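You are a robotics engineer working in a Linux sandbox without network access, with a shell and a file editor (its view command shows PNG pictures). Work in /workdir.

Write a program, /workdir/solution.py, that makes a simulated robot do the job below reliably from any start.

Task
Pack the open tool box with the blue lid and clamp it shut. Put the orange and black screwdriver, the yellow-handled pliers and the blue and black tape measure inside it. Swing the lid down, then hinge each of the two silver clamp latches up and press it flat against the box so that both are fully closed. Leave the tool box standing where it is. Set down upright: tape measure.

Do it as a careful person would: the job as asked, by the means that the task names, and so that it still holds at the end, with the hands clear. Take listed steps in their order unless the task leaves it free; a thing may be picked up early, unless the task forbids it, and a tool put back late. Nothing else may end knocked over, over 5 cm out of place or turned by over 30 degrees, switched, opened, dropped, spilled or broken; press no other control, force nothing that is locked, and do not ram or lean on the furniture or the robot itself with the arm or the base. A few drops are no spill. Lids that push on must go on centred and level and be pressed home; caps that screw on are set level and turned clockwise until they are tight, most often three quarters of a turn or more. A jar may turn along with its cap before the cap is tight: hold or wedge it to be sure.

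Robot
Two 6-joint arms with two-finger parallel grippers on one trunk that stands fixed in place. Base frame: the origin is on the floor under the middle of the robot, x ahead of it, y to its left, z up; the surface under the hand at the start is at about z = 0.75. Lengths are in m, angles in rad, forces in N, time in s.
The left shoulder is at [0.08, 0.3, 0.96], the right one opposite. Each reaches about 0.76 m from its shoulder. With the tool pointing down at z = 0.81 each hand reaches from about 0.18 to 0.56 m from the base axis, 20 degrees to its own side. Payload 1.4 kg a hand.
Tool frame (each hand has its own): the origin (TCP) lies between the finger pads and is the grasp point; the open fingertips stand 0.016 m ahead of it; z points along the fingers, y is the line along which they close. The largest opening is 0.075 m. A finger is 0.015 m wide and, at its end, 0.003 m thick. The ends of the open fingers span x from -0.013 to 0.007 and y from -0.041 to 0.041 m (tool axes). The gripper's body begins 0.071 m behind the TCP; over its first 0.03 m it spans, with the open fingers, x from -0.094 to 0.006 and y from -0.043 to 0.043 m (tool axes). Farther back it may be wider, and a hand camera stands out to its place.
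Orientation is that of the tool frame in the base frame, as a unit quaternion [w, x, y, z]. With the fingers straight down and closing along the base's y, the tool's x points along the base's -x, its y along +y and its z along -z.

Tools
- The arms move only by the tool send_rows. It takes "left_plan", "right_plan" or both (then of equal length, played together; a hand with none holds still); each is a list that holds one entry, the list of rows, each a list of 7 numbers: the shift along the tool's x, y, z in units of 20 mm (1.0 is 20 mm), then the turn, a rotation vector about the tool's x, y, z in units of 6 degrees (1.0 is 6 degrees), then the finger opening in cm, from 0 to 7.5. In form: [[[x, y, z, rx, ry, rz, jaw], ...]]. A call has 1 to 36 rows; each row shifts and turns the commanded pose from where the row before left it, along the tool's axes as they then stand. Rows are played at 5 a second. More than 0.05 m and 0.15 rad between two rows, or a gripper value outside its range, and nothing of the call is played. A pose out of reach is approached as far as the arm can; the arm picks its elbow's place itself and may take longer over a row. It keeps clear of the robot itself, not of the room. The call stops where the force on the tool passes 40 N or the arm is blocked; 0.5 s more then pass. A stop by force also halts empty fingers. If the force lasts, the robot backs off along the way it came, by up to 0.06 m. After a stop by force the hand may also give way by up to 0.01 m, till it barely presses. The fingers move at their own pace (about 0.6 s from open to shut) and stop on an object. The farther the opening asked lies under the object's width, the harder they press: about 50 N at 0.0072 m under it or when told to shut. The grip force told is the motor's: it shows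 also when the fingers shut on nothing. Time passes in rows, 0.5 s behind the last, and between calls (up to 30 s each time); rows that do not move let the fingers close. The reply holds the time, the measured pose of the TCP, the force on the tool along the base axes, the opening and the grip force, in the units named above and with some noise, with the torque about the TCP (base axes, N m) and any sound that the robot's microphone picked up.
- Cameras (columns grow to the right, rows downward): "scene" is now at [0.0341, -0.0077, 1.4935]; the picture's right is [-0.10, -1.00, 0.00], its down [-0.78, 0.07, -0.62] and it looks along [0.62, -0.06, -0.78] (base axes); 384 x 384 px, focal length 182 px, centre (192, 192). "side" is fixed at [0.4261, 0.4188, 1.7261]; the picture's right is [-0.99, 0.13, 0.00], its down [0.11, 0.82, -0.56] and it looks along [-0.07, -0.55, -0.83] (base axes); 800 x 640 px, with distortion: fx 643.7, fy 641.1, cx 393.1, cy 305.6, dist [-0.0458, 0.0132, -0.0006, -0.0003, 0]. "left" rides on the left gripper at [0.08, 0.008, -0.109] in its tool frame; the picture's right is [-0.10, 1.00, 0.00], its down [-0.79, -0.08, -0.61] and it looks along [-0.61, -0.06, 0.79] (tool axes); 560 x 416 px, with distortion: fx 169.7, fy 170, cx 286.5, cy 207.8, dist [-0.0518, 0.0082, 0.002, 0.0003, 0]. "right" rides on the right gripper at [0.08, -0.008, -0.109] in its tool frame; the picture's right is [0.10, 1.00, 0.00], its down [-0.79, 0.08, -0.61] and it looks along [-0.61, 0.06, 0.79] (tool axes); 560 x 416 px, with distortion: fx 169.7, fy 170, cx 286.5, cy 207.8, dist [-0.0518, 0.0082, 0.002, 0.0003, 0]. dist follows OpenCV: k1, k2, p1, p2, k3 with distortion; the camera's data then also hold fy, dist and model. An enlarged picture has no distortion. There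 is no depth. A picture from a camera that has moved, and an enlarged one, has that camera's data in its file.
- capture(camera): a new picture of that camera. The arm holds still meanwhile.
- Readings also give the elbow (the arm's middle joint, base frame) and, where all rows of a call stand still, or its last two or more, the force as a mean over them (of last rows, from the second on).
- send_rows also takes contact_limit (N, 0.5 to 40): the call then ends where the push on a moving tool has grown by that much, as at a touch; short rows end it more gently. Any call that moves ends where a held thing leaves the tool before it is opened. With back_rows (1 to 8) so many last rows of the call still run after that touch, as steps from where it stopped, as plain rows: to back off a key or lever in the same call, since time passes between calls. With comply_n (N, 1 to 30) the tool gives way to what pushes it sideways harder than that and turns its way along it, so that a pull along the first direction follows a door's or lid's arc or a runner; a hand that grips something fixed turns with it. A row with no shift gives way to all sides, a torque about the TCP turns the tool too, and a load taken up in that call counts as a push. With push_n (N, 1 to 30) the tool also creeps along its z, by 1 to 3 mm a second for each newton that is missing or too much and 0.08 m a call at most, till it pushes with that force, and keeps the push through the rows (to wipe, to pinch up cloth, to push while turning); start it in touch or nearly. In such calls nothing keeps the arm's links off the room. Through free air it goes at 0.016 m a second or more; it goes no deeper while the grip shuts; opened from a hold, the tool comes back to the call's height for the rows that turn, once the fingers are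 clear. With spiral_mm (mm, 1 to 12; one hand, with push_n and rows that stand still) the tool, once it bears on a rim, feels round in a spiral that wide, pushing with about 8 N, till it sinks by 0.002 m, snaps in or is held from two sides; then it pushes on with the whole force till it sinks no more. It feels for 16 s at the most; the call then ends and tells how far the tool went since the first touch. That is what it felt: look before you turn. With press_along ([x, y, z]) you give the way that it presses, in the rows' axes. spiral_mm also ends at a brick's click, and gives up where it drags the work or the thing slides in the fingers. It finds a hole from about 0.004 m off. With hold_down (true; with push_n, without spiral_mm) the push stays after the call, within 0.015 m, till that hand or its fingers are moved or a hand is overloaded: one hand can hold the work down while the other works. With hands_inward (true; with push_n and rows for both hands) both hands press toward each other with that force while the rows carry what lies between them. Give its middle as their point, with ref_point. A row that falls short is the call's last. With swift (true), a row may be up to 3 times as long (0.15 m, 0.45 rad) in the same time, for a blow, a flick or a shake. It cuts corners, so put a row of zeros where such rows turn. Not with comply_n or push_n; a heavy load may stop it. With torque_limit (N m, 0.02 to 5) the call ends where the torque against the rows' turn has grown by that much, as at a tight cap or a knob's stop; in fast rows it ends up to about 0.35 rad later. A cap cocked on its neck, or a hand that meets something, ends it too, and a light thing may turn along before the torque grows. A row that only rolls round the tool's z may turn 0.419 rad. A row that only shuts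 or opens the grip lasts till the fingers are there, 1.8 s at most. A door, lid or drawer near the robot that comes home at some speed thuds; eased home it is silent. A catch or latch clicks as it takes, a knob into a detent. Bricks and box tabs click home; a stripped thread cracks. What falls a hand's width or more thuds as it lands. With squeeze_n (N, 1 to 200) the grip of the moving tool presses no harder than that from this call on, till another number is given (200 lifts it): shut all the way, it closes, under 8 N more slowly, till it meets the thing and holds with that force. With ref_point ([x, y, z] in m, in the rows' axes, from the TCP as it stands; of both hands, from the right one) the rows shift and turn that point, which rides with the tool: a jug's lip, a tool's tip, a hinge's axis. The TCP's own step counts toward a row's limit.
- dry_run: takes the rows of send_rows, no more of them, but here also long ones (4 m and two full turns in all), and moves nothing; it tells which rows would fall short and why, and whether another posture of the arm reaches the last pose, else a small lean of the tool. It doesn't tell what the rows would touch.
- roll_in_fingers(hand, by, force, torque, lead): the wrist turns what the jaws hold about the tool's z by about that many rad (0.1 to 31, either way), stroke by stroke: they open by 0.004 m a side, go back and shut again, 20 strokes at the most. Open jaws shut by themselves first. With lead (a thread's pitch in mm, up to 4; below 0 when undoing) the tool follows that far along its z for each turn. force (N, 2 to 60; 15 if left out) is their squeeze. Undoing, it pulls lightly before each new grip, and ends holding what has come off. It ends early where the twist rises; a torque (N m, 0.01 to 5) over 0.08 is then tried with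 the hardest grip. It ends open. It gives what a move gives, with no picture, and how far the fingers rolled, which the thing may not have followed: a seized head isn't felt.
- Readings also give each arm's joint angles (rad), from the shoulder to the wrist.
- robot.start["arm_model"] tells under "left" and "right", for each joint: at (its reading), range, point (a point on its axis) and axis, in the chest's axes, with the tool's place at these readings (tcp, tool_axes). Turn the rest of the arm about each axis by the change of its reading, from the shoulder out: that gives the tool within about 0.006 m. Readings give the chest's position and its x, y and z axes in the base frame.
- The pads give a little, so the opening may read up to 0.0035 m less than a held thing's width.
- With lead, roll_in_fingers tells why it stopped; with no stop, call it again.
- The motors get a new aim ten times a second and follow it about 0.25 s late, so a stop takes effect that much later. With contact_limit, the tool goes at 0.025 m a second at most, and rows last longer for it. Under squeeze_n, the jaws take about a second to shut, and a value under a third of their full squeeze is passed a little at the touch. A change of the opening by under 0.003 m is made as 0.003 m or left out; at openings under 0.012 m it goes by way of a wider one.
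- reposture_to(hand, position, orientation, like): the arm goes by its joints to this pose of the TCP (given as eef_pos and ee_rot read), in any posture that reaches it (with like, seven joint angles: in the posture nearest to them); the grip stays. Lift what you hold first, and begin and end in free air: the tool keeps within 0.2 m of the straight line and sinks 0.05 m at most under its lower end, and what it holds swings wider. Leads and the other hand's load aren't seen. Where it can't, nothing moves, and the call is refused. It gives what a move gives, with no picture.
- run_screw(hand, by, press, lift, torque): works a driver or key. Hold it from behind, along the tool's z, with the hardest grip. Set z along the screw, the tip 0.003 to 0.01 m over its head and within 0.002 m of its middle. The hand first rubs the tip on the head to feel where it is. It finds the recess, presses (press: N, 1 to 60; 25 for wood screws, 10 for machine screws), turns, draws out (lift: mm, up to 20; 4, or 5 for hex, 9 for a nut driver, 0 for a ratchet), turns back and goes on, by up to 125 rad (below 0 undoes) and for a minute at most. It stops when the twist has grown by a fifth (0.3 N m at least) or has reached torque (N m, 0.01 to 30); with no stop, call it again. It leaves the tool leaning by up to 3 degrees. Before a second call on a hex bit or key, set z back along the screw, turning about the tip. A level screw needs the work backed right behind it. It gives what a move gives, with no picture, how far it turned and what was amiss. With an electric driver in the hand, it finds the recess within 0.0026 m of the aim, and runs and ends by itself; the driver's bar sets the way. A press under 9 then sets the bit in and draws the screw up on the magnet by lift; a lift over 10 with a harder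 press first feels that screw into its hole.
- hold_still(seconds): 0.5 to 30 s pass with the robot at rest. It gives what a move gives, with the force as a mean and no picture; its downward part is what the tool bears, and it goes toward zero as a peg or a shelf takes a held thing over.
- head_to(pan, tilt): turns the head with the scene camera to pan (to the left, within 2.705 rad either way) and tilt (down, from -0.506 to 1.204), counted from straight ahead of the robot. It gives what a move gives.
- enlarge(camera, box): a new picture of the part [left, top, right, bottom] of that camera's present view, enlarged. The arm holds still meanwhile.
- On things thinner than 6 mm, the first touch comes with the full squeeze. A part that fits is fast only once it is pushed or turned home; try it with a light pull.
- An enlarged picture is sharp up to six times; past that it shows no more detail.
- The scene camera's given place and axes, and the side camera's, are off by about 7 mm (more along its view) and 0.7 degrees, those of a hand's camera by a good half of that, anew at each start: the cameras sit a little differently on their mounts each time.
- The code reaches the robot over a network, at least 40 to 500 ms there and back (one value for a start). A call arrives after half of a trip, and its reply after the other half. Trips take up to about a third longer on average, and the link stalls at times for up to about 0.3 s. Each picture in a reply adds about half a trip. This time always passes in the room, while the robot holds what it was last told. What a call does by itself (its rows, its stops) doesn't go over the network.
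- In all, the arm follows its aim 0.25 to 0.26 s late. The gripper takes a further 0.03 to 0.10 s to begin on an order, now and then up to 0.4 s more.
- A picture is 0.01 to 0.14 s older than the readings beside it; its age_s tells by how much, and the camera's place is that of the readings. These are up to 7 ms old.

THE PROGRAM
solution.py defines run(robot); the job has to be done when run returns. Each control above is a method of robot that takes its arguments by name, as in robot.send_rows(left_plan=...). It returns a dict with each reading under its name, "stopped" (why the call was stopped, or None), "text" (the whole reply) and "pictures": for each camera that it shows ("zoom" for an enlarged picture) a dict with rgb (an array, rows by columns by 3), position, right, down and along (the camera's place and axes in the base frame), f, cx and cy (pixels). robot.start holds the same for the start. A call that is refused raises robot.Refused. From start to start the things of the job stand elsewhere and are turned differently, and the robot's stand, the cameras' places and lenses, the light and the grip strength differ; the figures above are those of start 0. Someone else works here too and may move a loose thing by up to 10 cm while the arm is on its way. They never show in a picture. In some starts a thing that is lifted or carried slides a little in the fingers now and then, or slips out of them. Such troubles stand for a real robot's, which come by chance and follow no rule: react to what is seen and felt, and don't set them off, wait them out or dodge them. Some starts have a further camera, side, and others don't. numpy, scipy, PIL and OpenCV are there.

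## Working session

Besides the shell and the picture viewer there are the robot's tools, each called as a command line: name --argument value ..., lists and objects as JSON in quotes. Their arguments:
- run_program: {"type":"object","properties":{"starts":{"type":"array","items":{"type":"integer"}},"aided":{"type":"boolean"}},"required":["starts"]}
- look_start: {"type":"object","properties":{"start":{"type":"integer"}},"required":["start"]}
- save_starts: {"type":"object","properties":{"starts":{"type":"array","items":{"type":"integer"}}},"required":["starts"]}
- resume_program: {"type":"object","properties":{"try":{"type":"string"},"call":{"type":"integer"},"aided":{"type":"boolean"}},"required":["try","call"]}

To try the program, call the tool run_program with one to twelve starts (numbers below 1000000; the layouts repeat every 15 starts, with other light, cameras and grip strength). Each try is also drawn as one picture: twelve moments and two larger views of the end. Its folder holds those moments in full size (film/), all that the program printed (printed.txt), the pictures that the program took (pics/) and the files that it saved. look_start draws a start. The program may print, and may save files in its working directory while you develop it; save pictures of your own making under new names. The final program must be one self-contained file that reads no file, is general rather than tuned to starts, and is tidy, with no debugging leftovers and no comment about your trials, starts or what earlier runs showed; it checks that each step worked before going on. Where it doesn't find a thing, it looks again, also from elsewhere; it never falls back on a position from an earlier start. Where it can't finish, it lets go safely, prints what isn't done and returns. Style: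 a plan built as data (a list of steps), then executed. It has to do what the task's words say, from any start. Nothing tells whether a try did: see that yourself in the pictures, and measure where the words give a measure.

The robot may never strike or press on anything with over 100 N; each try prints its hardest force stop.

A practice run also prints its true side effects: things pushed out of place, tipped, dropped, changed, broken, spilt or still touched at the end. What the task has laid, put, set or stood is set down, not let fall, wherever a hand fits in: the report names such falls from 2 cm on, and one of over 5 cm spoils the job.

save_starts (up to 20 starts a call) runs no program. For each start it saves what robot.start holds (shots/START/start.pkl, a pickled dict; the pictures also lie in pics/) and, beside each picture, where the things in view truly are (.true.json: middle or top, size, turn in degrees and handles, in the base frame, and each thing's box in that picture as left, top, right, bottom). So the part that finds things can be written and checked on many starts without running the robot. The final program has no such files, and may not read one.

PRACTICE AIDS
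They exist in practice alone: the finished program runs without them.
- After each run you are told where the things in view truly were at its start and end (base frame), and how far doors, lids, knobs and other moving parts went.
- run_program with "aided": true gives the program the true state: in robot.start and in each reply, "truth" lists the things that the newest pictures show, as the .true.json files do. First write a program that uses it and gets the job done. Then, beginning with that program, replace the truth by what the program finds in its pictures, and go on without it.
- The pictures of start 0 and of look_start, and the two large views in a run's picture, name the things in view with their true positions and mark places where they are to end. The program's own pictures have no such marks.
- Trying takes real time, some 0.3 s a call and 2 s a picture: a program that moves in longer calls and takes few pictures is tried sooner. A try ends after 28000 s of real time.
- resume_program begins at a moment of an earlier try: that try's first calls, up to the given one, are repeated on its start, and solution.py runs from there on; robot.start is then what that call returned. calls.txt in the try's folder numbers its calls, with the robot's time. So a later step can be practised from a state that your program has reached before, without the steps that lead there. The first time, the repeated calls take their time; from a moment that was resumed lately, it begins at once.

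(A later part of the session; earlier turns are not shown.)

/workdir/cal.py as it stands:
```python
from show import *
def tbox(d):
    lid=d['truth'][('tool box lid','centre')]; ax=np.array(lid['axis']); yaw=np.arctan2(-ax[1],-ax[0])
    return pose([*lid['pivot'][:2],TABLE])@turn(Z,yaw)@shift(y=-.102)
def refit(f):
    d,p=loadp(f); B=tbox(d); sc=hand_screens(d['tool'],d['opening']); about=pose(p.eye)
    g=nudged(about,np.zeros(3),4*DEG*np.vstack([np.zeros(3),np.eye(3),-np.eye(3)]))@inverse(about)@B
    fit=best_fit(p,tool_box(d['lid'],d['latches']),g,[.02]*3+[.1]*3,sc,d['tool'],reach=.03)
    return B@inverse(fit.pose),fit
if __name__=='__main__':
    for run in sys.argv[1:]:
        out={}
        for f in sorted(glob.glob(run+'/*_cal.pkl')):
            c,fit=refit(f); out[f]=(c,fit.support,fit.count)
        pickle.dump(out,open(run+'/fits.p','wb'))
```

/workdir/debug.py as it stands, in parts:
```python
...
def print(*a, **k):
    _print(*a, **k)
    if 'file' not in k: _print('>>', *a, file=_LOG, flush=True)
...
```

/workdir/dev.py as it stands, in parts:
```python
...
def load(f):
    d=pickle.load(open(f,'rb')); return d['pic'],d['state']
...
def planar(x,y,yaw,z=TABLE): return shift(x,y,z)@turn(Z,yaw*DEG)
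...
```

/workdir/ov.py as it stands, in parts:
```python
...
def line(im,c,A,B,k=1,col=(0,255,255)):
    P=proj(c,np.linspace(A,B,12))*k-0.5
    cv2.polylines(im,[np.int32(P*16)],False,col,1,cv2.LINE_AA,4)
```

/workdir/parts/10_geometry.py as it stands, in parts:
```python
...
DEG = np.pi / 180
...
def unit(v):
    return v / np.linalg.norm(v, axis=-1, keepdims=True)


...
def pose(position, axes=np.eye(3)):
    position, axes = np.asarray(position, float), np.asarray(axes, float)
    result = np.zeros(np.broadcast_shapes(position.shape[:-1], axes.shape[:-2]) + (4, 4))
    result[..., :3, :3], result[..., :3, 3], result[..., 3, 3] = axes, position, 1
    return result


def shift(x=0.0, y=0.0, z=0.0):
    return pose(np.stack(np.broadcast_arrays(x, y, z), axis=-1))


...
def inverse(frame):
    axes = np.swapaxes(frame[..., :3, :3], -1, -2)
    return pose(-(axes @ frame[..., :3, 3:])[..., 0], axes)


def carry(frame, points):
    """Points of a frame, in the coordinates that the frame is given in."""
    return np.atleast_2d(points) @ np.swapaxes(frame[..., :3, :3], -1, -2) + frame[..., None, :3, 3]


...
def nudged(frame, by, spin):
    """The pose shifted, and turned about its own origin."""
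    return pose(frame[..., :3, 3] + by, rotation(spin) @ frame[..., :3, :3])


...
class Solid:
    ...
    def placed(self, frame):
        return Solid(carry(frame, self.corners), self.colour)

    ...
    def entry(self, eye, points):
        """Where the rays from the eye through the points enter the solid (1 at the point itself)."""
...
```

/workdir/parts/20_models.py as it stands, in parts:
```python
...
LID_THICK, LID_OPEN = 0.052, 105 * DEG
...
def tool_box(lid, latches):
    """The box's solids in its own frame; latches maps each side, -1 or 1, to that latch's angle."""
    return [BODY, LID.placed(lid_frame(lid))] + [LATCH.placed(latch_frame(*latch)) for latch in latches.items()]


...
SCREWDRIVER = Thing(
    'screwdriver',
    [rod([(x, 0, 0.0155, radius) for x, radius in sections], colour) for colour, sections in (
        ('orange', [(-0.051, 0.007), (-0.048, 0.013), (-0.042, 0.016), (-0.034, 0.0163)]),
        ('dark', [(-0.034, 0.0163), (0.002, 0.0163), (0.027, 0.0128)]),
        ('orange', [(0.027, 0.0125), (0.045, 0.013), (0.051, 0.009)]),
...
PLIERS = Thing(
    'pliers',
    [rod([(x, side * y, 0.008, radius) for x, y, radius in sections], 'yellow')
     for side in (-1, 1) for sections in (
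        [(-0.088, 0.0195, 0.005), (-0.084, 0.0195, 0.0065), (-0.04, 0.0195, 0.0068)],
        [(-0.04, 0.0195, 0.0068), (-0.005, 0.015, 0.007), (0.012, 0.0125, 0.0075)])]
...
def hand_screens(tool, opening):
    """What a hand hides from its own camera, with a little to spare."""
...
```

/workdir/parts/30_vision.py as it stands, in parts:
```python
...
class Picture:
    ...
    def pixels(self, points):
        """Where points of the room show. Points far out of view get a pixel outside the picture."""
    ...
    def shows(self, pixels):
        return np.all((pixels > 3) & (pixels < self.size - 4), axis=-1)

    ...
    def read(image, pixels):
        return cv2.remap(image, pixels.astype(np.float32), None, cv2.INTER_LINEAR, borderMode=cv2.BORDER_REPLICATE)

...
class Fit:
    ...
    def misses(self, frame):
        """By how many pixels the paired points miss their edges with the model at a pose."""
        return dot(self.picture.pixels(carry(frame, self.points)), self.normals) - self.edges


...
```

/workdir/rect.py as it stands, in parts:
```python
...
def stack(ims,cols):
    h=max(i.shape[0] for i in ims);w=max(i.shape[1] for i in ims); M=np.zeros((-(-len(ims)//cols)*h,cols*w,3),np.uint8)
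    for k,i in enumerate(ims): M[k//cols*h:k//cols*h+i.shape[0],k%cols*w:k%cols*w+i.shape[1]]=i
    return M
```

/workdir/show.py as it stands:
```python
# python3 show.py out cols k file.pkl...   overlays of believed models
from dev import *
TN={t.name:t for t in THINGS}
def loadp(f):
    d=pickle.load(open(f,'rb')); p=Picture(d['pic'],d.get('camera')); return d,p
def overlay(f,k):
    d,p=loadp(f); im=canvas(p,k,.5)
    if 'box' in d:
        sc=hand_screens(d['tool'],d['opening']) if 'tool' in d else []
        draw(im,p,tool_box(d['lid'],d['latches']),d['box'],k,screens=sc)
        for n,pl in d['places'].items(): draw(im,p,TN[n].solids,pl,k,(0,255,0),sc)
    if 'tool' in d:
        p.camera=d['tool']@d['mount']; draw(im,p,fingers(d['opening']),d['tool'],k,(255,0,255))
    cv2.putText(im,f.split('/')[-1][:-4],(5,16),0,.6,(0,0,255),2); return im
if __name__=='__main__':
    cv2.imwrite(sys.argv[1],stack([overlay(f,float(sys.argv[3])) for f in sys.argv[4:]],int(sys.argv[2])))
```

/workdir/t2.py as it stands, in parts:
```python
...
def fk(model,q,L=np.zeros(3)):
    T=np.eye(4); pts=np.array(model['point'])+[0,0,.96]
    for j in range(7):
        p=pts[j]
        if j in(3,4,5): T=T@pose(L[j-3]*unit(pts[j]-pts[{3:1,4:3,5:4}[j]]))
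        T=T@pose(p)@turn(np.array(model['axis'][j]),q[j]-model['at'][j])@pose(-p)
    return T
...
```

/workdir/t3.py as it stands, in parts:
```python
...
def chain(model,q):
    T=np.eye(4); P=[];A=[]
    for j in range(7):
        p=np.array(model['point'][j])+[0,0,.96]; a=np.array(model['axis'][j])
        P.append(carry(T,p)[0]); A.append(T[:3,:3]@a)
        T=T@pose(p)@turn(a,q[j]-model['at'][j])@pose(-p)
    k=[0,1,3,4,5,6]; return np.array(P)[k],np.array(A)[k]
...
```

```bash
cd /workdir; python3 - <<'EOF'
s=open('t2.py').read()
a=s.index("    S=np.r_"); 
s=s[:a]+'''    S=np.r_[[.05]*6,[.004]*3,[.005]*3,[.003]*3,[.005]*6,[.05]*6,[.01]*3,[.01]*3]
    for d,f,k in V: d['A']=chain(d['model'],d['q'])[1]
    for nm,act in(('base',[]),('tcp',range(21,27)),('radial',range(27,30)),('both',range(21,33))):
        ix=np.r_[:21,list(act)].astype(int)
        def res(y):
            x=np.zeros(33); x[ix]=y*S[ix]; out=[]
            for d,f,k in V:
                dq=x[:6]+x[15:21]*np.sign(d['dq']); A=d['A']
                T=pose(x[12:15])@fk(d['model'],np.array(d['q'])+np.insert(dq,2,0))@d['inv']
                T=nudged(T,x[27]*A[1]+x[28]*np.cross(A[0],A[1])+x[29]*A[0]+x[30]*A[4]+x[31]*np.cross(A[4],A[1]),x[21:27]@A)
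                C=T@nudged(d['mount'],x[6:9],x[9:12])
                out.append(f.misses(f.picture.camera@inverse(C)@d['B'])[k]*.4)
            return np.concatenate(out+[y])
        r=least_squares(res,np.zeros(len(ix)),loss='soft_l1',ftol=1e-3); x=r.x*S[ix]
        print('   ',nm,'%.2f'%np.sqrt(np.mean((r.fun[:-len(ix)]/.4)**2)),(x[:6]/DEG).round(1),(x[6:9]*1e3).round(1),(x[12:15]*1e3).round(1),(x[21:]/DEG).round(1))
'''
open('t2.py','w').write(s)
EOF
export OMP_NUM_THREADS=1 OPENBLAS_NUM_THREADS=1; python3 t2.py runs/017_start1  > v/a.txt & python3 t2.py runs/017_start0 >v/b.txt; wait; cat v/b.txt v/a.txt | sed 's/  */ /g'
```

```text
start0 left 32 own 0.68 mean 0.11
 base 1.29 [ 0.4 0.6 0.5 2.5 0.8 -2. ] [-1.8 -0.6 -0.4] [11.9 0.3 3.1] []
 tcp 1.21 [ 0.2 1.1 0.3 3.4 -0.6 -1.7] [-3.2 -0.2 -0.7] [14.5 0.4 6.5] [ 0.4 -0.5 -0.5 -0.5 1.6 -0.3]
 radial 1.28 [ 0.4 0.9 0.4 2.3 0.8 -1.9] [-1.8 -0.4 -0.7] [14.3 0.1 0.3] [-0.1 -0.1 -0.2]
 both 1.20 [ 0.1 1.1 0.5 4. -0.6 -1.5] [-3.2 -0.2 -0.1] [14.6 1.4 0.5] [ 0.4 -0.7 -0.7 -0.7 1.6 -0.5 -0.1 0.1 -0.4 0.1 0. 0. ]
start0 right 32 own 0.51 mean 0.07
 base 1.15 [ 0.2 0.6 0.1 -2.5 1.2 -1. ] [ 4.8 -1.7 -2.1] [-10.8 2.4 7.9] []
 tcp 1.07 [ 0.4 0.9 -0.3 -1.4 1.2 -0.4] [ 4.1 -2.7 -3.5] [-8.3 1.9 6.8] [-0.5 -0.4 -0.4 -0.4 -0.1 -0.9]
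 radial 1.06 [ 0.2 1.1 -0.6 -2.5 1.1 -1. ] [ 4.8 -1.4 -3.3] [-6.7 2.7 0.4] [-0. 0.4 0.3]
 both 1.04 [ 0.5 1.1 -0.6 -2.2 1.1 0.2] [ 4.6 -2.9 -4.1] [-6.6 2.7 0.5] [-0.5 -0.1 -0.1 -0.1 0.1 -1.4 -0.1 0.3 0.3 0.1 0.1 0. ]
start1 left 32 own 0.64 mean 0.13
 base 0.93 [ 0.1 0.2 -0.3 4.4 -0.4 -0. ] [-2.5 2.7 -1.5] [13.9 2.1 -7.3] []
 tcp 0.91 [ 0.1 0.5 -0.5 4.7 -1. 0.1] [-2.4 3.6 -1.5] [14.8 2.9 -6.4] [ 0.1 -0.1 -0.1 -0.1 0.7 -0.1]
 radial 0.92 [ 0.1 0.2 -0.4 4.5 -0.4 -0.1] [-2.4 3.1 -1.8] [14.6 2.7 -0.6] [-0.1 -0. 0.5]
 both 0.91 [ 0.1 0.3 -0.3 4.7 -1. 0. ] [-2.5 3.5 -1.8] [14.8 3. -0.4] [ 0. -0.1 -0.1 -0.1 0.7 -0.1 -0. 0.1 0.3 -0.1 -0. 0. ]
start1 right 32 own 0.54 mean 0.13
 base 0.73 [ 0.6 0.1 -0.3 1.2 0.9 -1.6] [ 1.8 -1. 3. ] [ 2.8 -1.6 0.4] []
 tcp 0.72 [ 0.7 0.1 -0.3 1.1 0.7 -2.8] [ 1.5 -1.1 3.3] [ 2.8 -2. 0.4] [-0.2 0. 0. 0. 0.3 1. ]
 radial 0.73 [ 0.6 0.1 -0.3 1.1 1. -1.7] [ 1.7 -1.1 3. ] [ 3.2 -1.8 0. ] [0. 0. 0.]
 both 0.70 [ 0.8 0.1 -0.2 1.4 0.7 -2.3] [ 1.6 -1.5 4.4] [ 1.7 -2.2 -0.1] [-0.5 -0.1 -0.1 -0.1 0.3 0.4 -0.1 -0. -0.1 -0.2 -0.2 0. ]
```

```bash
cd /workdir; cat > t2.py <<'EOF'
from cal import *
ims=[]; acc={}
for run in sorted(glob.glob('runs/017_*')):
  F=pickle.load(open(run+'/fits.p','rb'))
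  for f,(c,s,n) in F.items():
    if s<.7 or n<110: continue
    d,p=loadp(f); p.camera=c@p.camera; B=tbox(d); sc=hand_screens(c@d['tool'],.075)+[x.placed(B) for x in tool_box(LID_OPEN,{})]
    for nm,th,z,off in(('pliers',PLIERS,.008,0),('cross screwdriver',SCREWDRIVER,.0155,.05)):
        t=d['truth'][(nm,'centre')]; P=planar(*t['centre'][:2],t['yaw'])@shift(-off)
        q=carry(P,[(x,y,z) for x in(-.09,0,.09) for y in(-.03,.03)])
        if not p.shows(p.pixels(q)).all() or any((x.entry(p.eye,q)<1).any() for x in sc): continue
        el=unit(p.eye-q.mean(0))[2]; dist=np.linalg.norm(p.eye-q.mean(0))
        xs,ys=np.meshgrid(np.arange(-.11,.17,.00025),np.arange(.045,-.045,-.00025)); px=p.pixels(carry(P,np.c_[xs.ravel(),ys.ravel(),np.full(xs.size,z)])).reshape(*xs.shape,2)
        acc.setdefault(nm,[]).append((dist/el**3,p.read(p.rgb,px),th))
for nm,L in acc.items():
    L.sort(key=lambda a:a[0]); print(nm,len(L),[round(a[0],2) for a in L[:6]])
    im=np.ascontiguousarray((255*np.clip(np.median([a[1] for a in L[:7]],0)*.8,0,1)**.7).astype(np.uint8)[...,::-1]); o=im.copy()
    for x in range(-110,170,10): cv2.line(o,((x+110)*4,0),((x+110)*4,400),(0,0,255) if x%50==0 else (255,255,0),1)
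    for y in range(-40,41,10): cv2.line(o,(0,(45-y)*4),(1200,(45-y)*4),(0,0,255) if y==0 else (255,255,0),1)
    im=cv2.addWeighted(im,.75,o,.25,0)
    for s in L[0][2].solids:
        h=s.corners[:,:2][ConvexHull(s.corners[:,:2]).vertices]; cv2.polylines(im,[np.c_[(h[:,0]+.11)*4e3,(.045-h[:,1])*4e3].astype(np.int32)],True,(0,200,0),1)
    ims.append(im)
cv2.imwrite('v/a.png',stack(ims,1))
EOF
python3 t2.py
```

```text
cross screwdriver 8 [np.float64(0.41), np.float64(0.46), np.float64(0.61), np.float64(0.62), np.float64(0.7), np.float64(0.71)]
pliers 31 [np.float64(0.5), np.float64(0.56), np.float64(0.7), np.float64(0.81), np.float64(0.82), np.float64(0.82)]
```

View /workdir/v/a.png

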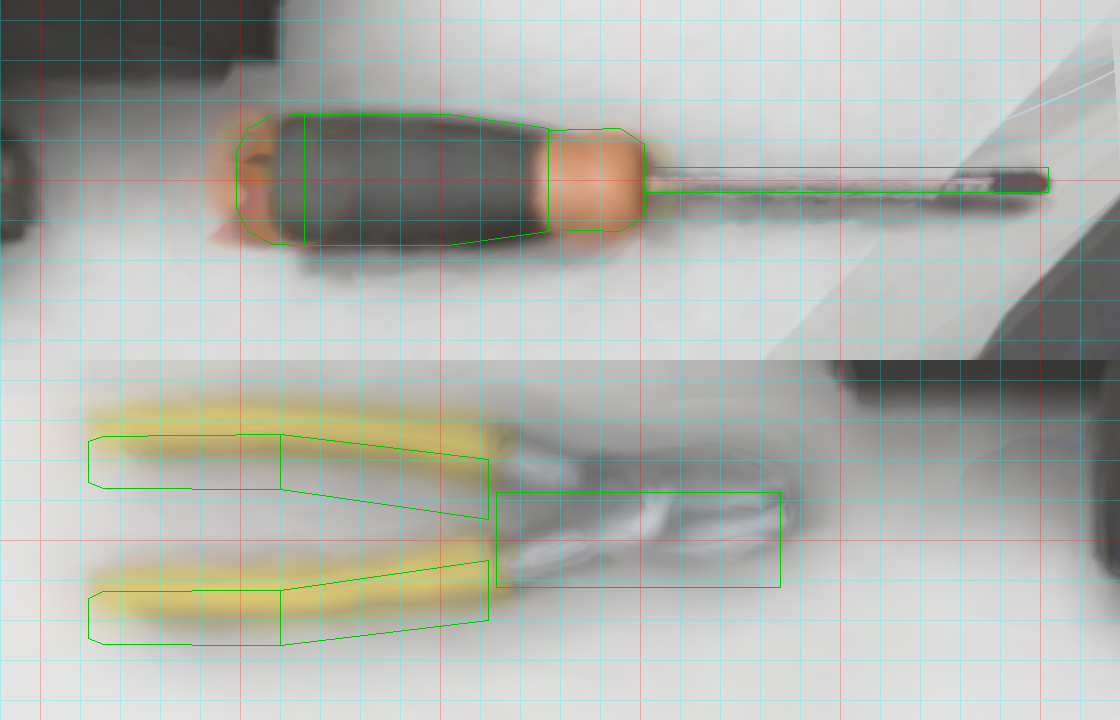

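```bash
cd /workdir; ls; wc -l parts/*; cat build.sh
```

```text
__pycache__
brief.py
build.sh
bundle.py
cal.py
debug.py
dev.py
mont.py
ov.py
parts
pics
rect.py
runs
shots
show.py
show_truth.py
solution.py
src
start0
t.py
t2.py
t3.py
tile.py
v
    7 parts/00_head.py
  151 parts/10_geometry.py
  109 parts/20_models.py
  186 parts/30_vision.py
  120 parts/40_reach.py
  179 parts/50_arm.py
  198 parts/60_planning.py
   76 parts/70_scene.py
  216 parts/80_job.py
 1242 total
#!/bin/bash
# ./build.sh [debug [extra files]]
cd /workdir; cat parts/*.py > solution.py
if [ "$1" = debug ]; then shift; cat debug.py "$@" >> solution.py; fi
python3 -m py_compile solution.py && wc -l solution.py
```

```bash
cd /workdir; cat parts/00_head.py parts/10_geometry.py parts/20_models.py
```

```text
"""Packs a screwdriver, pliers and a tape measure into a tool box, shuts the lid and clamps both latches.

The head's camera finds the box and the things. Grasps and paths are searched for among those that the
arms can reach with room to spare. The joints are soft and their readings are off, so before each
delicate move the hand's own camera takes its bearings on the box. The job is a list of steps, each
with a check; a step whose check fails is taken up again from a fresh look.
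"""
from dataclasses import dataclass
from functools import partial
from typing import Callable

import cv2
import numpy as np
from scipy.optimize import least_squares
from scipy.spatial import ConvexHull
from scipy.spatial.transform import Rotation

X, Y, Z = np.eye(3)
DEG = np.pi / 180


# ---------------------------------------------------------------------------------------------
# Geometry. A pose is a 4 x 4 matrix; most helpers also take stacks of poses.
# ---------------------------------------------------------------------------------------------

def unit(v):
    return v / np.linalg.norm(v, axis=-1, keepdims=True)


def dot(a, b):
    return np.sum(a * b, axis=-1)


def wrap(angle):
    return (angle + np.pi) % (2 * np.pi) - np.pi


def pose(position, axes=np.eye(3)):
    position, axes = np.asarray(position, float), np.asarray(axes, float)
    result = np.zeros(np.broadcast_shapes(position.shape[:-1], axes.shape[:-2]) + (4, 4))
    result[..., :3, :3], result[..., :3, 3], result[..., 3, 3] = axes, position, 1
    return result


def shift(x=0.0, y=0.0, z=0.0):
    return pose(np.stack(np.broadcast_arrays(x, y, z), axis=-1))


def rotation(spin):
    spin = np.asarray(spin, float)
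    return Rotation.from_rotvec(spin.reshape(-1, 3)).as_matrix().reshape(spin.shape + (3,))


def turn(axis, angle):
    return pose(np.zeros(3), rotation(np.multiply.outer(angle, axis)))


def facing(position, z, x):
    """The pose whose z axis is z and whose x axis comes closest to x."""
    z = unit(z)
    y = unit(np.cross(z, x))
    return pose(position, np.column_stack([np.cross(y, z), y, z]))


def inverse(frame):
    axes = np.swapaxes(frame[..., :3, :3], -1, -2)
    return pose(-(axes @ frame[..., :3, 3:])[..., 0], axes)


def carry(frame, points):
    """Points of a frame, in the coordinates that the frame is given in."""
    return np.atleast_2d(points) @ np.swapaxes(frame[..., :3, :3], -1, -2) + frame[..., None, :3, 3]


def moved(frame, by):
    return pose(by) @ frame


def difference(start, end):
    """The shift and the rotation vector that lead from one pose to the other."""
    by, axes = end[..., :3, 3] - start[..., :3, 3], end[..., :3, :3] @ np.swapaxes(start[..., :3, :3], -1, -2)
    return by, Rotation.from_matrix(axes.reshape(-1, 3, 3)).as_rotvec().reshape(by.shape)


def nudged(frame, by, spin):
    """The pose shifted, and turned about its own origin."""
    return pose(frame[..., :3, 3] + by, rotation(spin) @ frame[..., :3, :3])


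def between(start, end, step, angle):
    """Evenly spaced poses after start up to end, at most a step and an angle apart."""
    by, spin = difference(start, end)
    count = max(1, int(np.ceil(max(np.linalg.norm(by) / step, np.linalg.norm(spin) / angle))))
    share = np.arange(1, count + 1)[:, None] / count
    return nudged(start, share * by, share * spin)


def heading(frame):
    return np.arctan2(frame[..., 1, 0], frame[..., 0, 0])


class Solid:
    """A convex part of one colour. Without a colour it only hides edges."""

    def __init__(self, corners, colour=None):
        hull = ConvexHull(corners)
        self.corners, self.colour, self.planes = hull.points[hull.vertices], colour, hull.equations
        edges = [(*np.delete(hull.simplices[face], k), face, other)
                 for face, others in enumerate(hull.neighbors) for k, other in enumerate(others)
                 if other > face and self.planes[face, :3] @ self.planes[other, :3] < 0.99999]
        self.edge_ends = hull.points[np.array(edges)[:, :2]]
        self.edge_faces = np.array(edges)[:, 2:]
        self.planes_once = self.planes[np.unique(self.planes.round(6), axis=0, return_index=True)[1]]

    def placed(self, frame):
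        return Solid(carry(frame, self.corners), self.colour)

    def outline(self, eye, spacing):
        """Points on the outline as seen from the eye, a given angle apart, with their edges' ways."""
        front = self.planes @ np.append(eye, 1) > 0
        ends = self.edge_ends[front[self.edge_faces[:, 0]] != front[self.edge_faces[:, 1]]]
        rays = unit(ends - eye)
        spans = np.linalg.norm(rays[:, 1] - rays[:, 0], axis=1)
        marks = np.arange(spacing / 2, spans.sum(), spacing)
        edge = np.searchsorted(spans.cumsum(), marks)
        share = (spans.cumsum()[edge] - marks) / spans[edge]
        first, way = ends[edge, 0], ends[edge, 1] - ends[edge, 0]
        outward = np.cross(first - eye, way)
        side = np.sign(np.sum(outward * (first - self.corners.mean(axis=0)), axis=1, keepdims=True))
        return first + share[:, None] * way, unit(way) * side

    def entry(self, eye, points):
        """Where the rays from the eye through the points enter the solid (1 at the point itself)."""
        height = self.planes_once @ np.append(eye, 1)
        rate = (points - eye) @ self.planes_once[:, :3].T + 1e-12
        crossing = -height / rate
        enter = np.where(rate < 0, crossing, -np.inf).max(axis=1)
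        leave = np.where(rate > 0, crossing, np.inf).min(axis=1)
        return np.where((enter < leave) & (leave > 0), enter, np.inf)


def block(xs, ys, zs, colour=None):
    return Solid([(x, y, z) for x in xs for y in ys for z in zs], colour)


def rod(sections, colour=None):
    """A round part along x, from sections (x, y, z, radius)."""
    around = np.linspace(0, 2 * np.pi, 12, endpoint=False)
    return Solid([(x, y + r * np.cos(a), z + r * np.sin(a)) for x, y, z, r in sections for a in around], colour)


def slab(profile, ys, colour=None):
    """A profile of points (x, z) drawn out along y."""
    return Solid([(x, y, z) for x, z in profile for y in ys], colour)


def arc(x, z, radius, first=0, last=360):
    return [(x + radius * np.cos(a), z + radius * np.sin(a)) for a in np.arange(first, last + 1, 20) * DEG]


# ---------------------------------------------------------------------------------------------
# Shapes. Each thing has its origin on the surface that it rests on, x along it and z up.
# ---------------------------------------------------------------------------------------------

TABLE = 0.75

# The tool box: x along it, y from the latches to the hinge.
BOX_X, BOX_Y, RIM, WALL = 0.2, 0.1, 0.123, 0.004
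LID_THICK, LID_OPEN = 0.052, 105 * DEG
LATCH_X, LATCH_OPEN, LATCH_RAISED = 0.112, 90 * DEG, 15 * DEG
WALLS = ([((-BOX_X, BOX_X), ys, (0, RIM)) for ys in ((-BOX_Y, WALL - BOX_Y), (BOX_Y - WALL, BOX_Y))]
         + [(xs, (-BOX_Y, BOX_Y), (0, RIM)) for xs in ((-BOX_X, WALL - BOX_X), (BOX_X - WALL, BOX_X))])


def lid_frame(angle):
    """On the hinge; the lid lies along -y, and z points out of its top."""
    return shift(0, 0.102, 0.124) @ turn(-X, angle)


def latch_frame(side, angle):
    """On a latch's pin; the latch lies along z, and y points to its inner face."""
    return shift(side * LATCH_X, -0.105, 0.091) @ turn(X, angle)


BODY = block((-BOX_X, BOX_X), (-BOX_Y, BOX_Y), (0, RIM), 'dark')
LID = block((-BOX_X, BOX_X), (-0.202, -0.002), (0, LID_THICK), 'blue')
LATCH = block((-0.02, 0.02), (-0.011, -0.008), (0.004, 0.05), 'light')


def tool_box(lid, latches):
    """The box's solids in its own frame; latches maps each side, -1 or 1, to that latch's angle."""
    return [BODY, LID.placed(lid_frame(lid))] + [LATCH.placed(latch_frame(*latch)) for latch in latches.items()]


@dataclass(frozen=True, eq=False)
class Thing:
    """A thing to pack. It is gripped across y, near its origin."""
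    name: str
    solids: list
    mark: tuple         # the colour that gives it away, and the middle of that colour
    balls: list         # (x, y, z, radius) of balls that cover it
    width: float        # between the closed fingers
    opening: float      # of the fingers, on the way in
    waist: float        # the height at which the pads bear on it
    leeway: tuple       # how far a grasp may lean sideways, be twisted, and lie off the origin
    rock: float         # how far it may lean sideways when it is set down
    berth: tuple        # the stretches of x and y in the box that are kept for it
    upright: bool = False


SCREWDRIVER = Thing(
    'screwdriver',
    [rod([(x, 0, 0.0155, radius) for x, radius in sections], colour) for colour, sections in (
        ('orange', [(-0.051, 0.007), (-0.048, 0.013), (-0.042, 0.016), (-0.034, 0.0163)]),
        ('dark', [(-0.034, 0.0163), (0.002, 0.0163), (0.027, 0.0128)]),
        ('orange', [(0.027, 0.0125), (0.045, 0.013), (0.051, 0.009)]),
        (None, [(0.051, 0.003), (0.152, 0.003)]))],
    mark=('orange', (0, 0, 0.016)),
    balls=[(x, 0, 0.0155, 0.017) for x in (-0.035, -0.01, 0.015, 0.038)]
    + [(x, 0, 0.0155, 0.007) for x in (0.065, 0.085, 0.105, 0.125, 0.146)],
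    width=0.031, opening=0.06, waist=0.0155, leeway=(14 * DEG, 30 * DEG, 0.02), rock=25 * DEG,
    berth=((-0.06, 0.16), (0.03, 0.08)))

PLIERS = Thing(
    'pliers',
    [rod([(x, side * y, 0.008, radius) for x, y, radius in sections], 'yellow')
     for side in (-1, 1) for sections in (
        [(-0.088, 0.0195, 0.005), (-0.084, 0.0195, 0.0065), (-0.04, 0.0195, 0.0068)],
        [(-0.04, 0.0195, 0.0068), (-0.005, 0.015, 0.007), (0.012, 0.0125, 0.0075)])]
    + [block((0.014, 0.085), (-0.012, 0.012), (0.002, 0.013))],
    mark=('yellow', (-0.038, 0, 0.008)),
    balls=[(x, y, 0.008, 0.009) for x in (-0.08, -0.06, -0.04, -0.02, 0) for y in (-0.017, 0.017)]
    + [(x, 0, 0.008, 0.013) for x in (0.025, 0.05, 0.073)],
    width=0.043, opening=0.066, waist=0.008, leeway=(4 * DEG, 12 * DEG, 0.006), rock=14 * DEG,
    berth=((-0.06, 0.14), (-0.07, 0.0)))

TAPE = Thing(
    'tape measure',
    [slab([(-0.035, 0), (0.035, 0), (0.036, 0.02), *arc(0, 0.033, 0.034, 0, 180)], (-0.016, 0.016), 'dark'),
     slab(arc(0, 0.033, 0.0265), (-0.0185, -0.016), 'azure'),
     slab(arc(0, 0.033, 0.0265), (0.016, 0.0185), 'azure'),
     block((-0.008, 0.008), (-0.008, 0.008), (0.034, 0.038), 'azure').placed(shift(z=0.033) @ turn(Y, 36 * DEG))],
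    mark=('azure', (0, 0, 0.04)),
    balls=[(x, 0, z, 0.022) for x in (-0.018, 0.018) for z in (0.016, 0.044)],
    width=0.033, opening=0.075, waist=0.036, leeway=(20 * DEG, 0, 0.006), rock=4 * DEG,
    berth=((-0.19, -0.085), (-0.055, 0.035)), upright=True)

THINGS = (SCREWDRIVER, PLIERS, TAPE)


def fingers(opening):
    """The two fingers in the tool frame: wedges, straight on the camera's side and slanted on the other."""
    sections = [[(x, opening / 2 + y, z) for x in xs for y in (0.0004, thickness)] for z, xs, thickness in (
        (0.016, (0.0048, -0.0053), 0.0032), (0.0046, (0.0033, -0.0169), 0.0056),
        (-0.03, (0.0067, -0.038), 0.0129), (-0.05, (0.008, -0.08), 0.024))]
    return [Solid(np.vstack(sections[k:k + 2]) * [1, side, 1], colour)
            for side in (-1, 1) for k, colour in enumerate(('dark', 'dark', None))]


def hand_screens(tool, opening):
    """What a hand hides from its own camera, with a little to spare."""
    parts = [Solid([(x, side * (opening / 2 + y), z) for y, z, xs in (
        (-0.003, 0.02, (0.009, -0.008)), (0.006, 0.02, (0.009, -0.008)),
        (-0.003, -0.066, (0.009, -0.09)), (0.034, -0.06, (0.009, -0.09))) for x in xs]) for side in (-1, 1)]
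    parts += [block((-0.095, 0.004), (-0.048, 0.048), (-0.105, -0.052)),
              block((-0.076, -0.012), (-0.032, 0.032), (-0.22, -0.1))]
    return [part.placed(tool) for part in parts]
```

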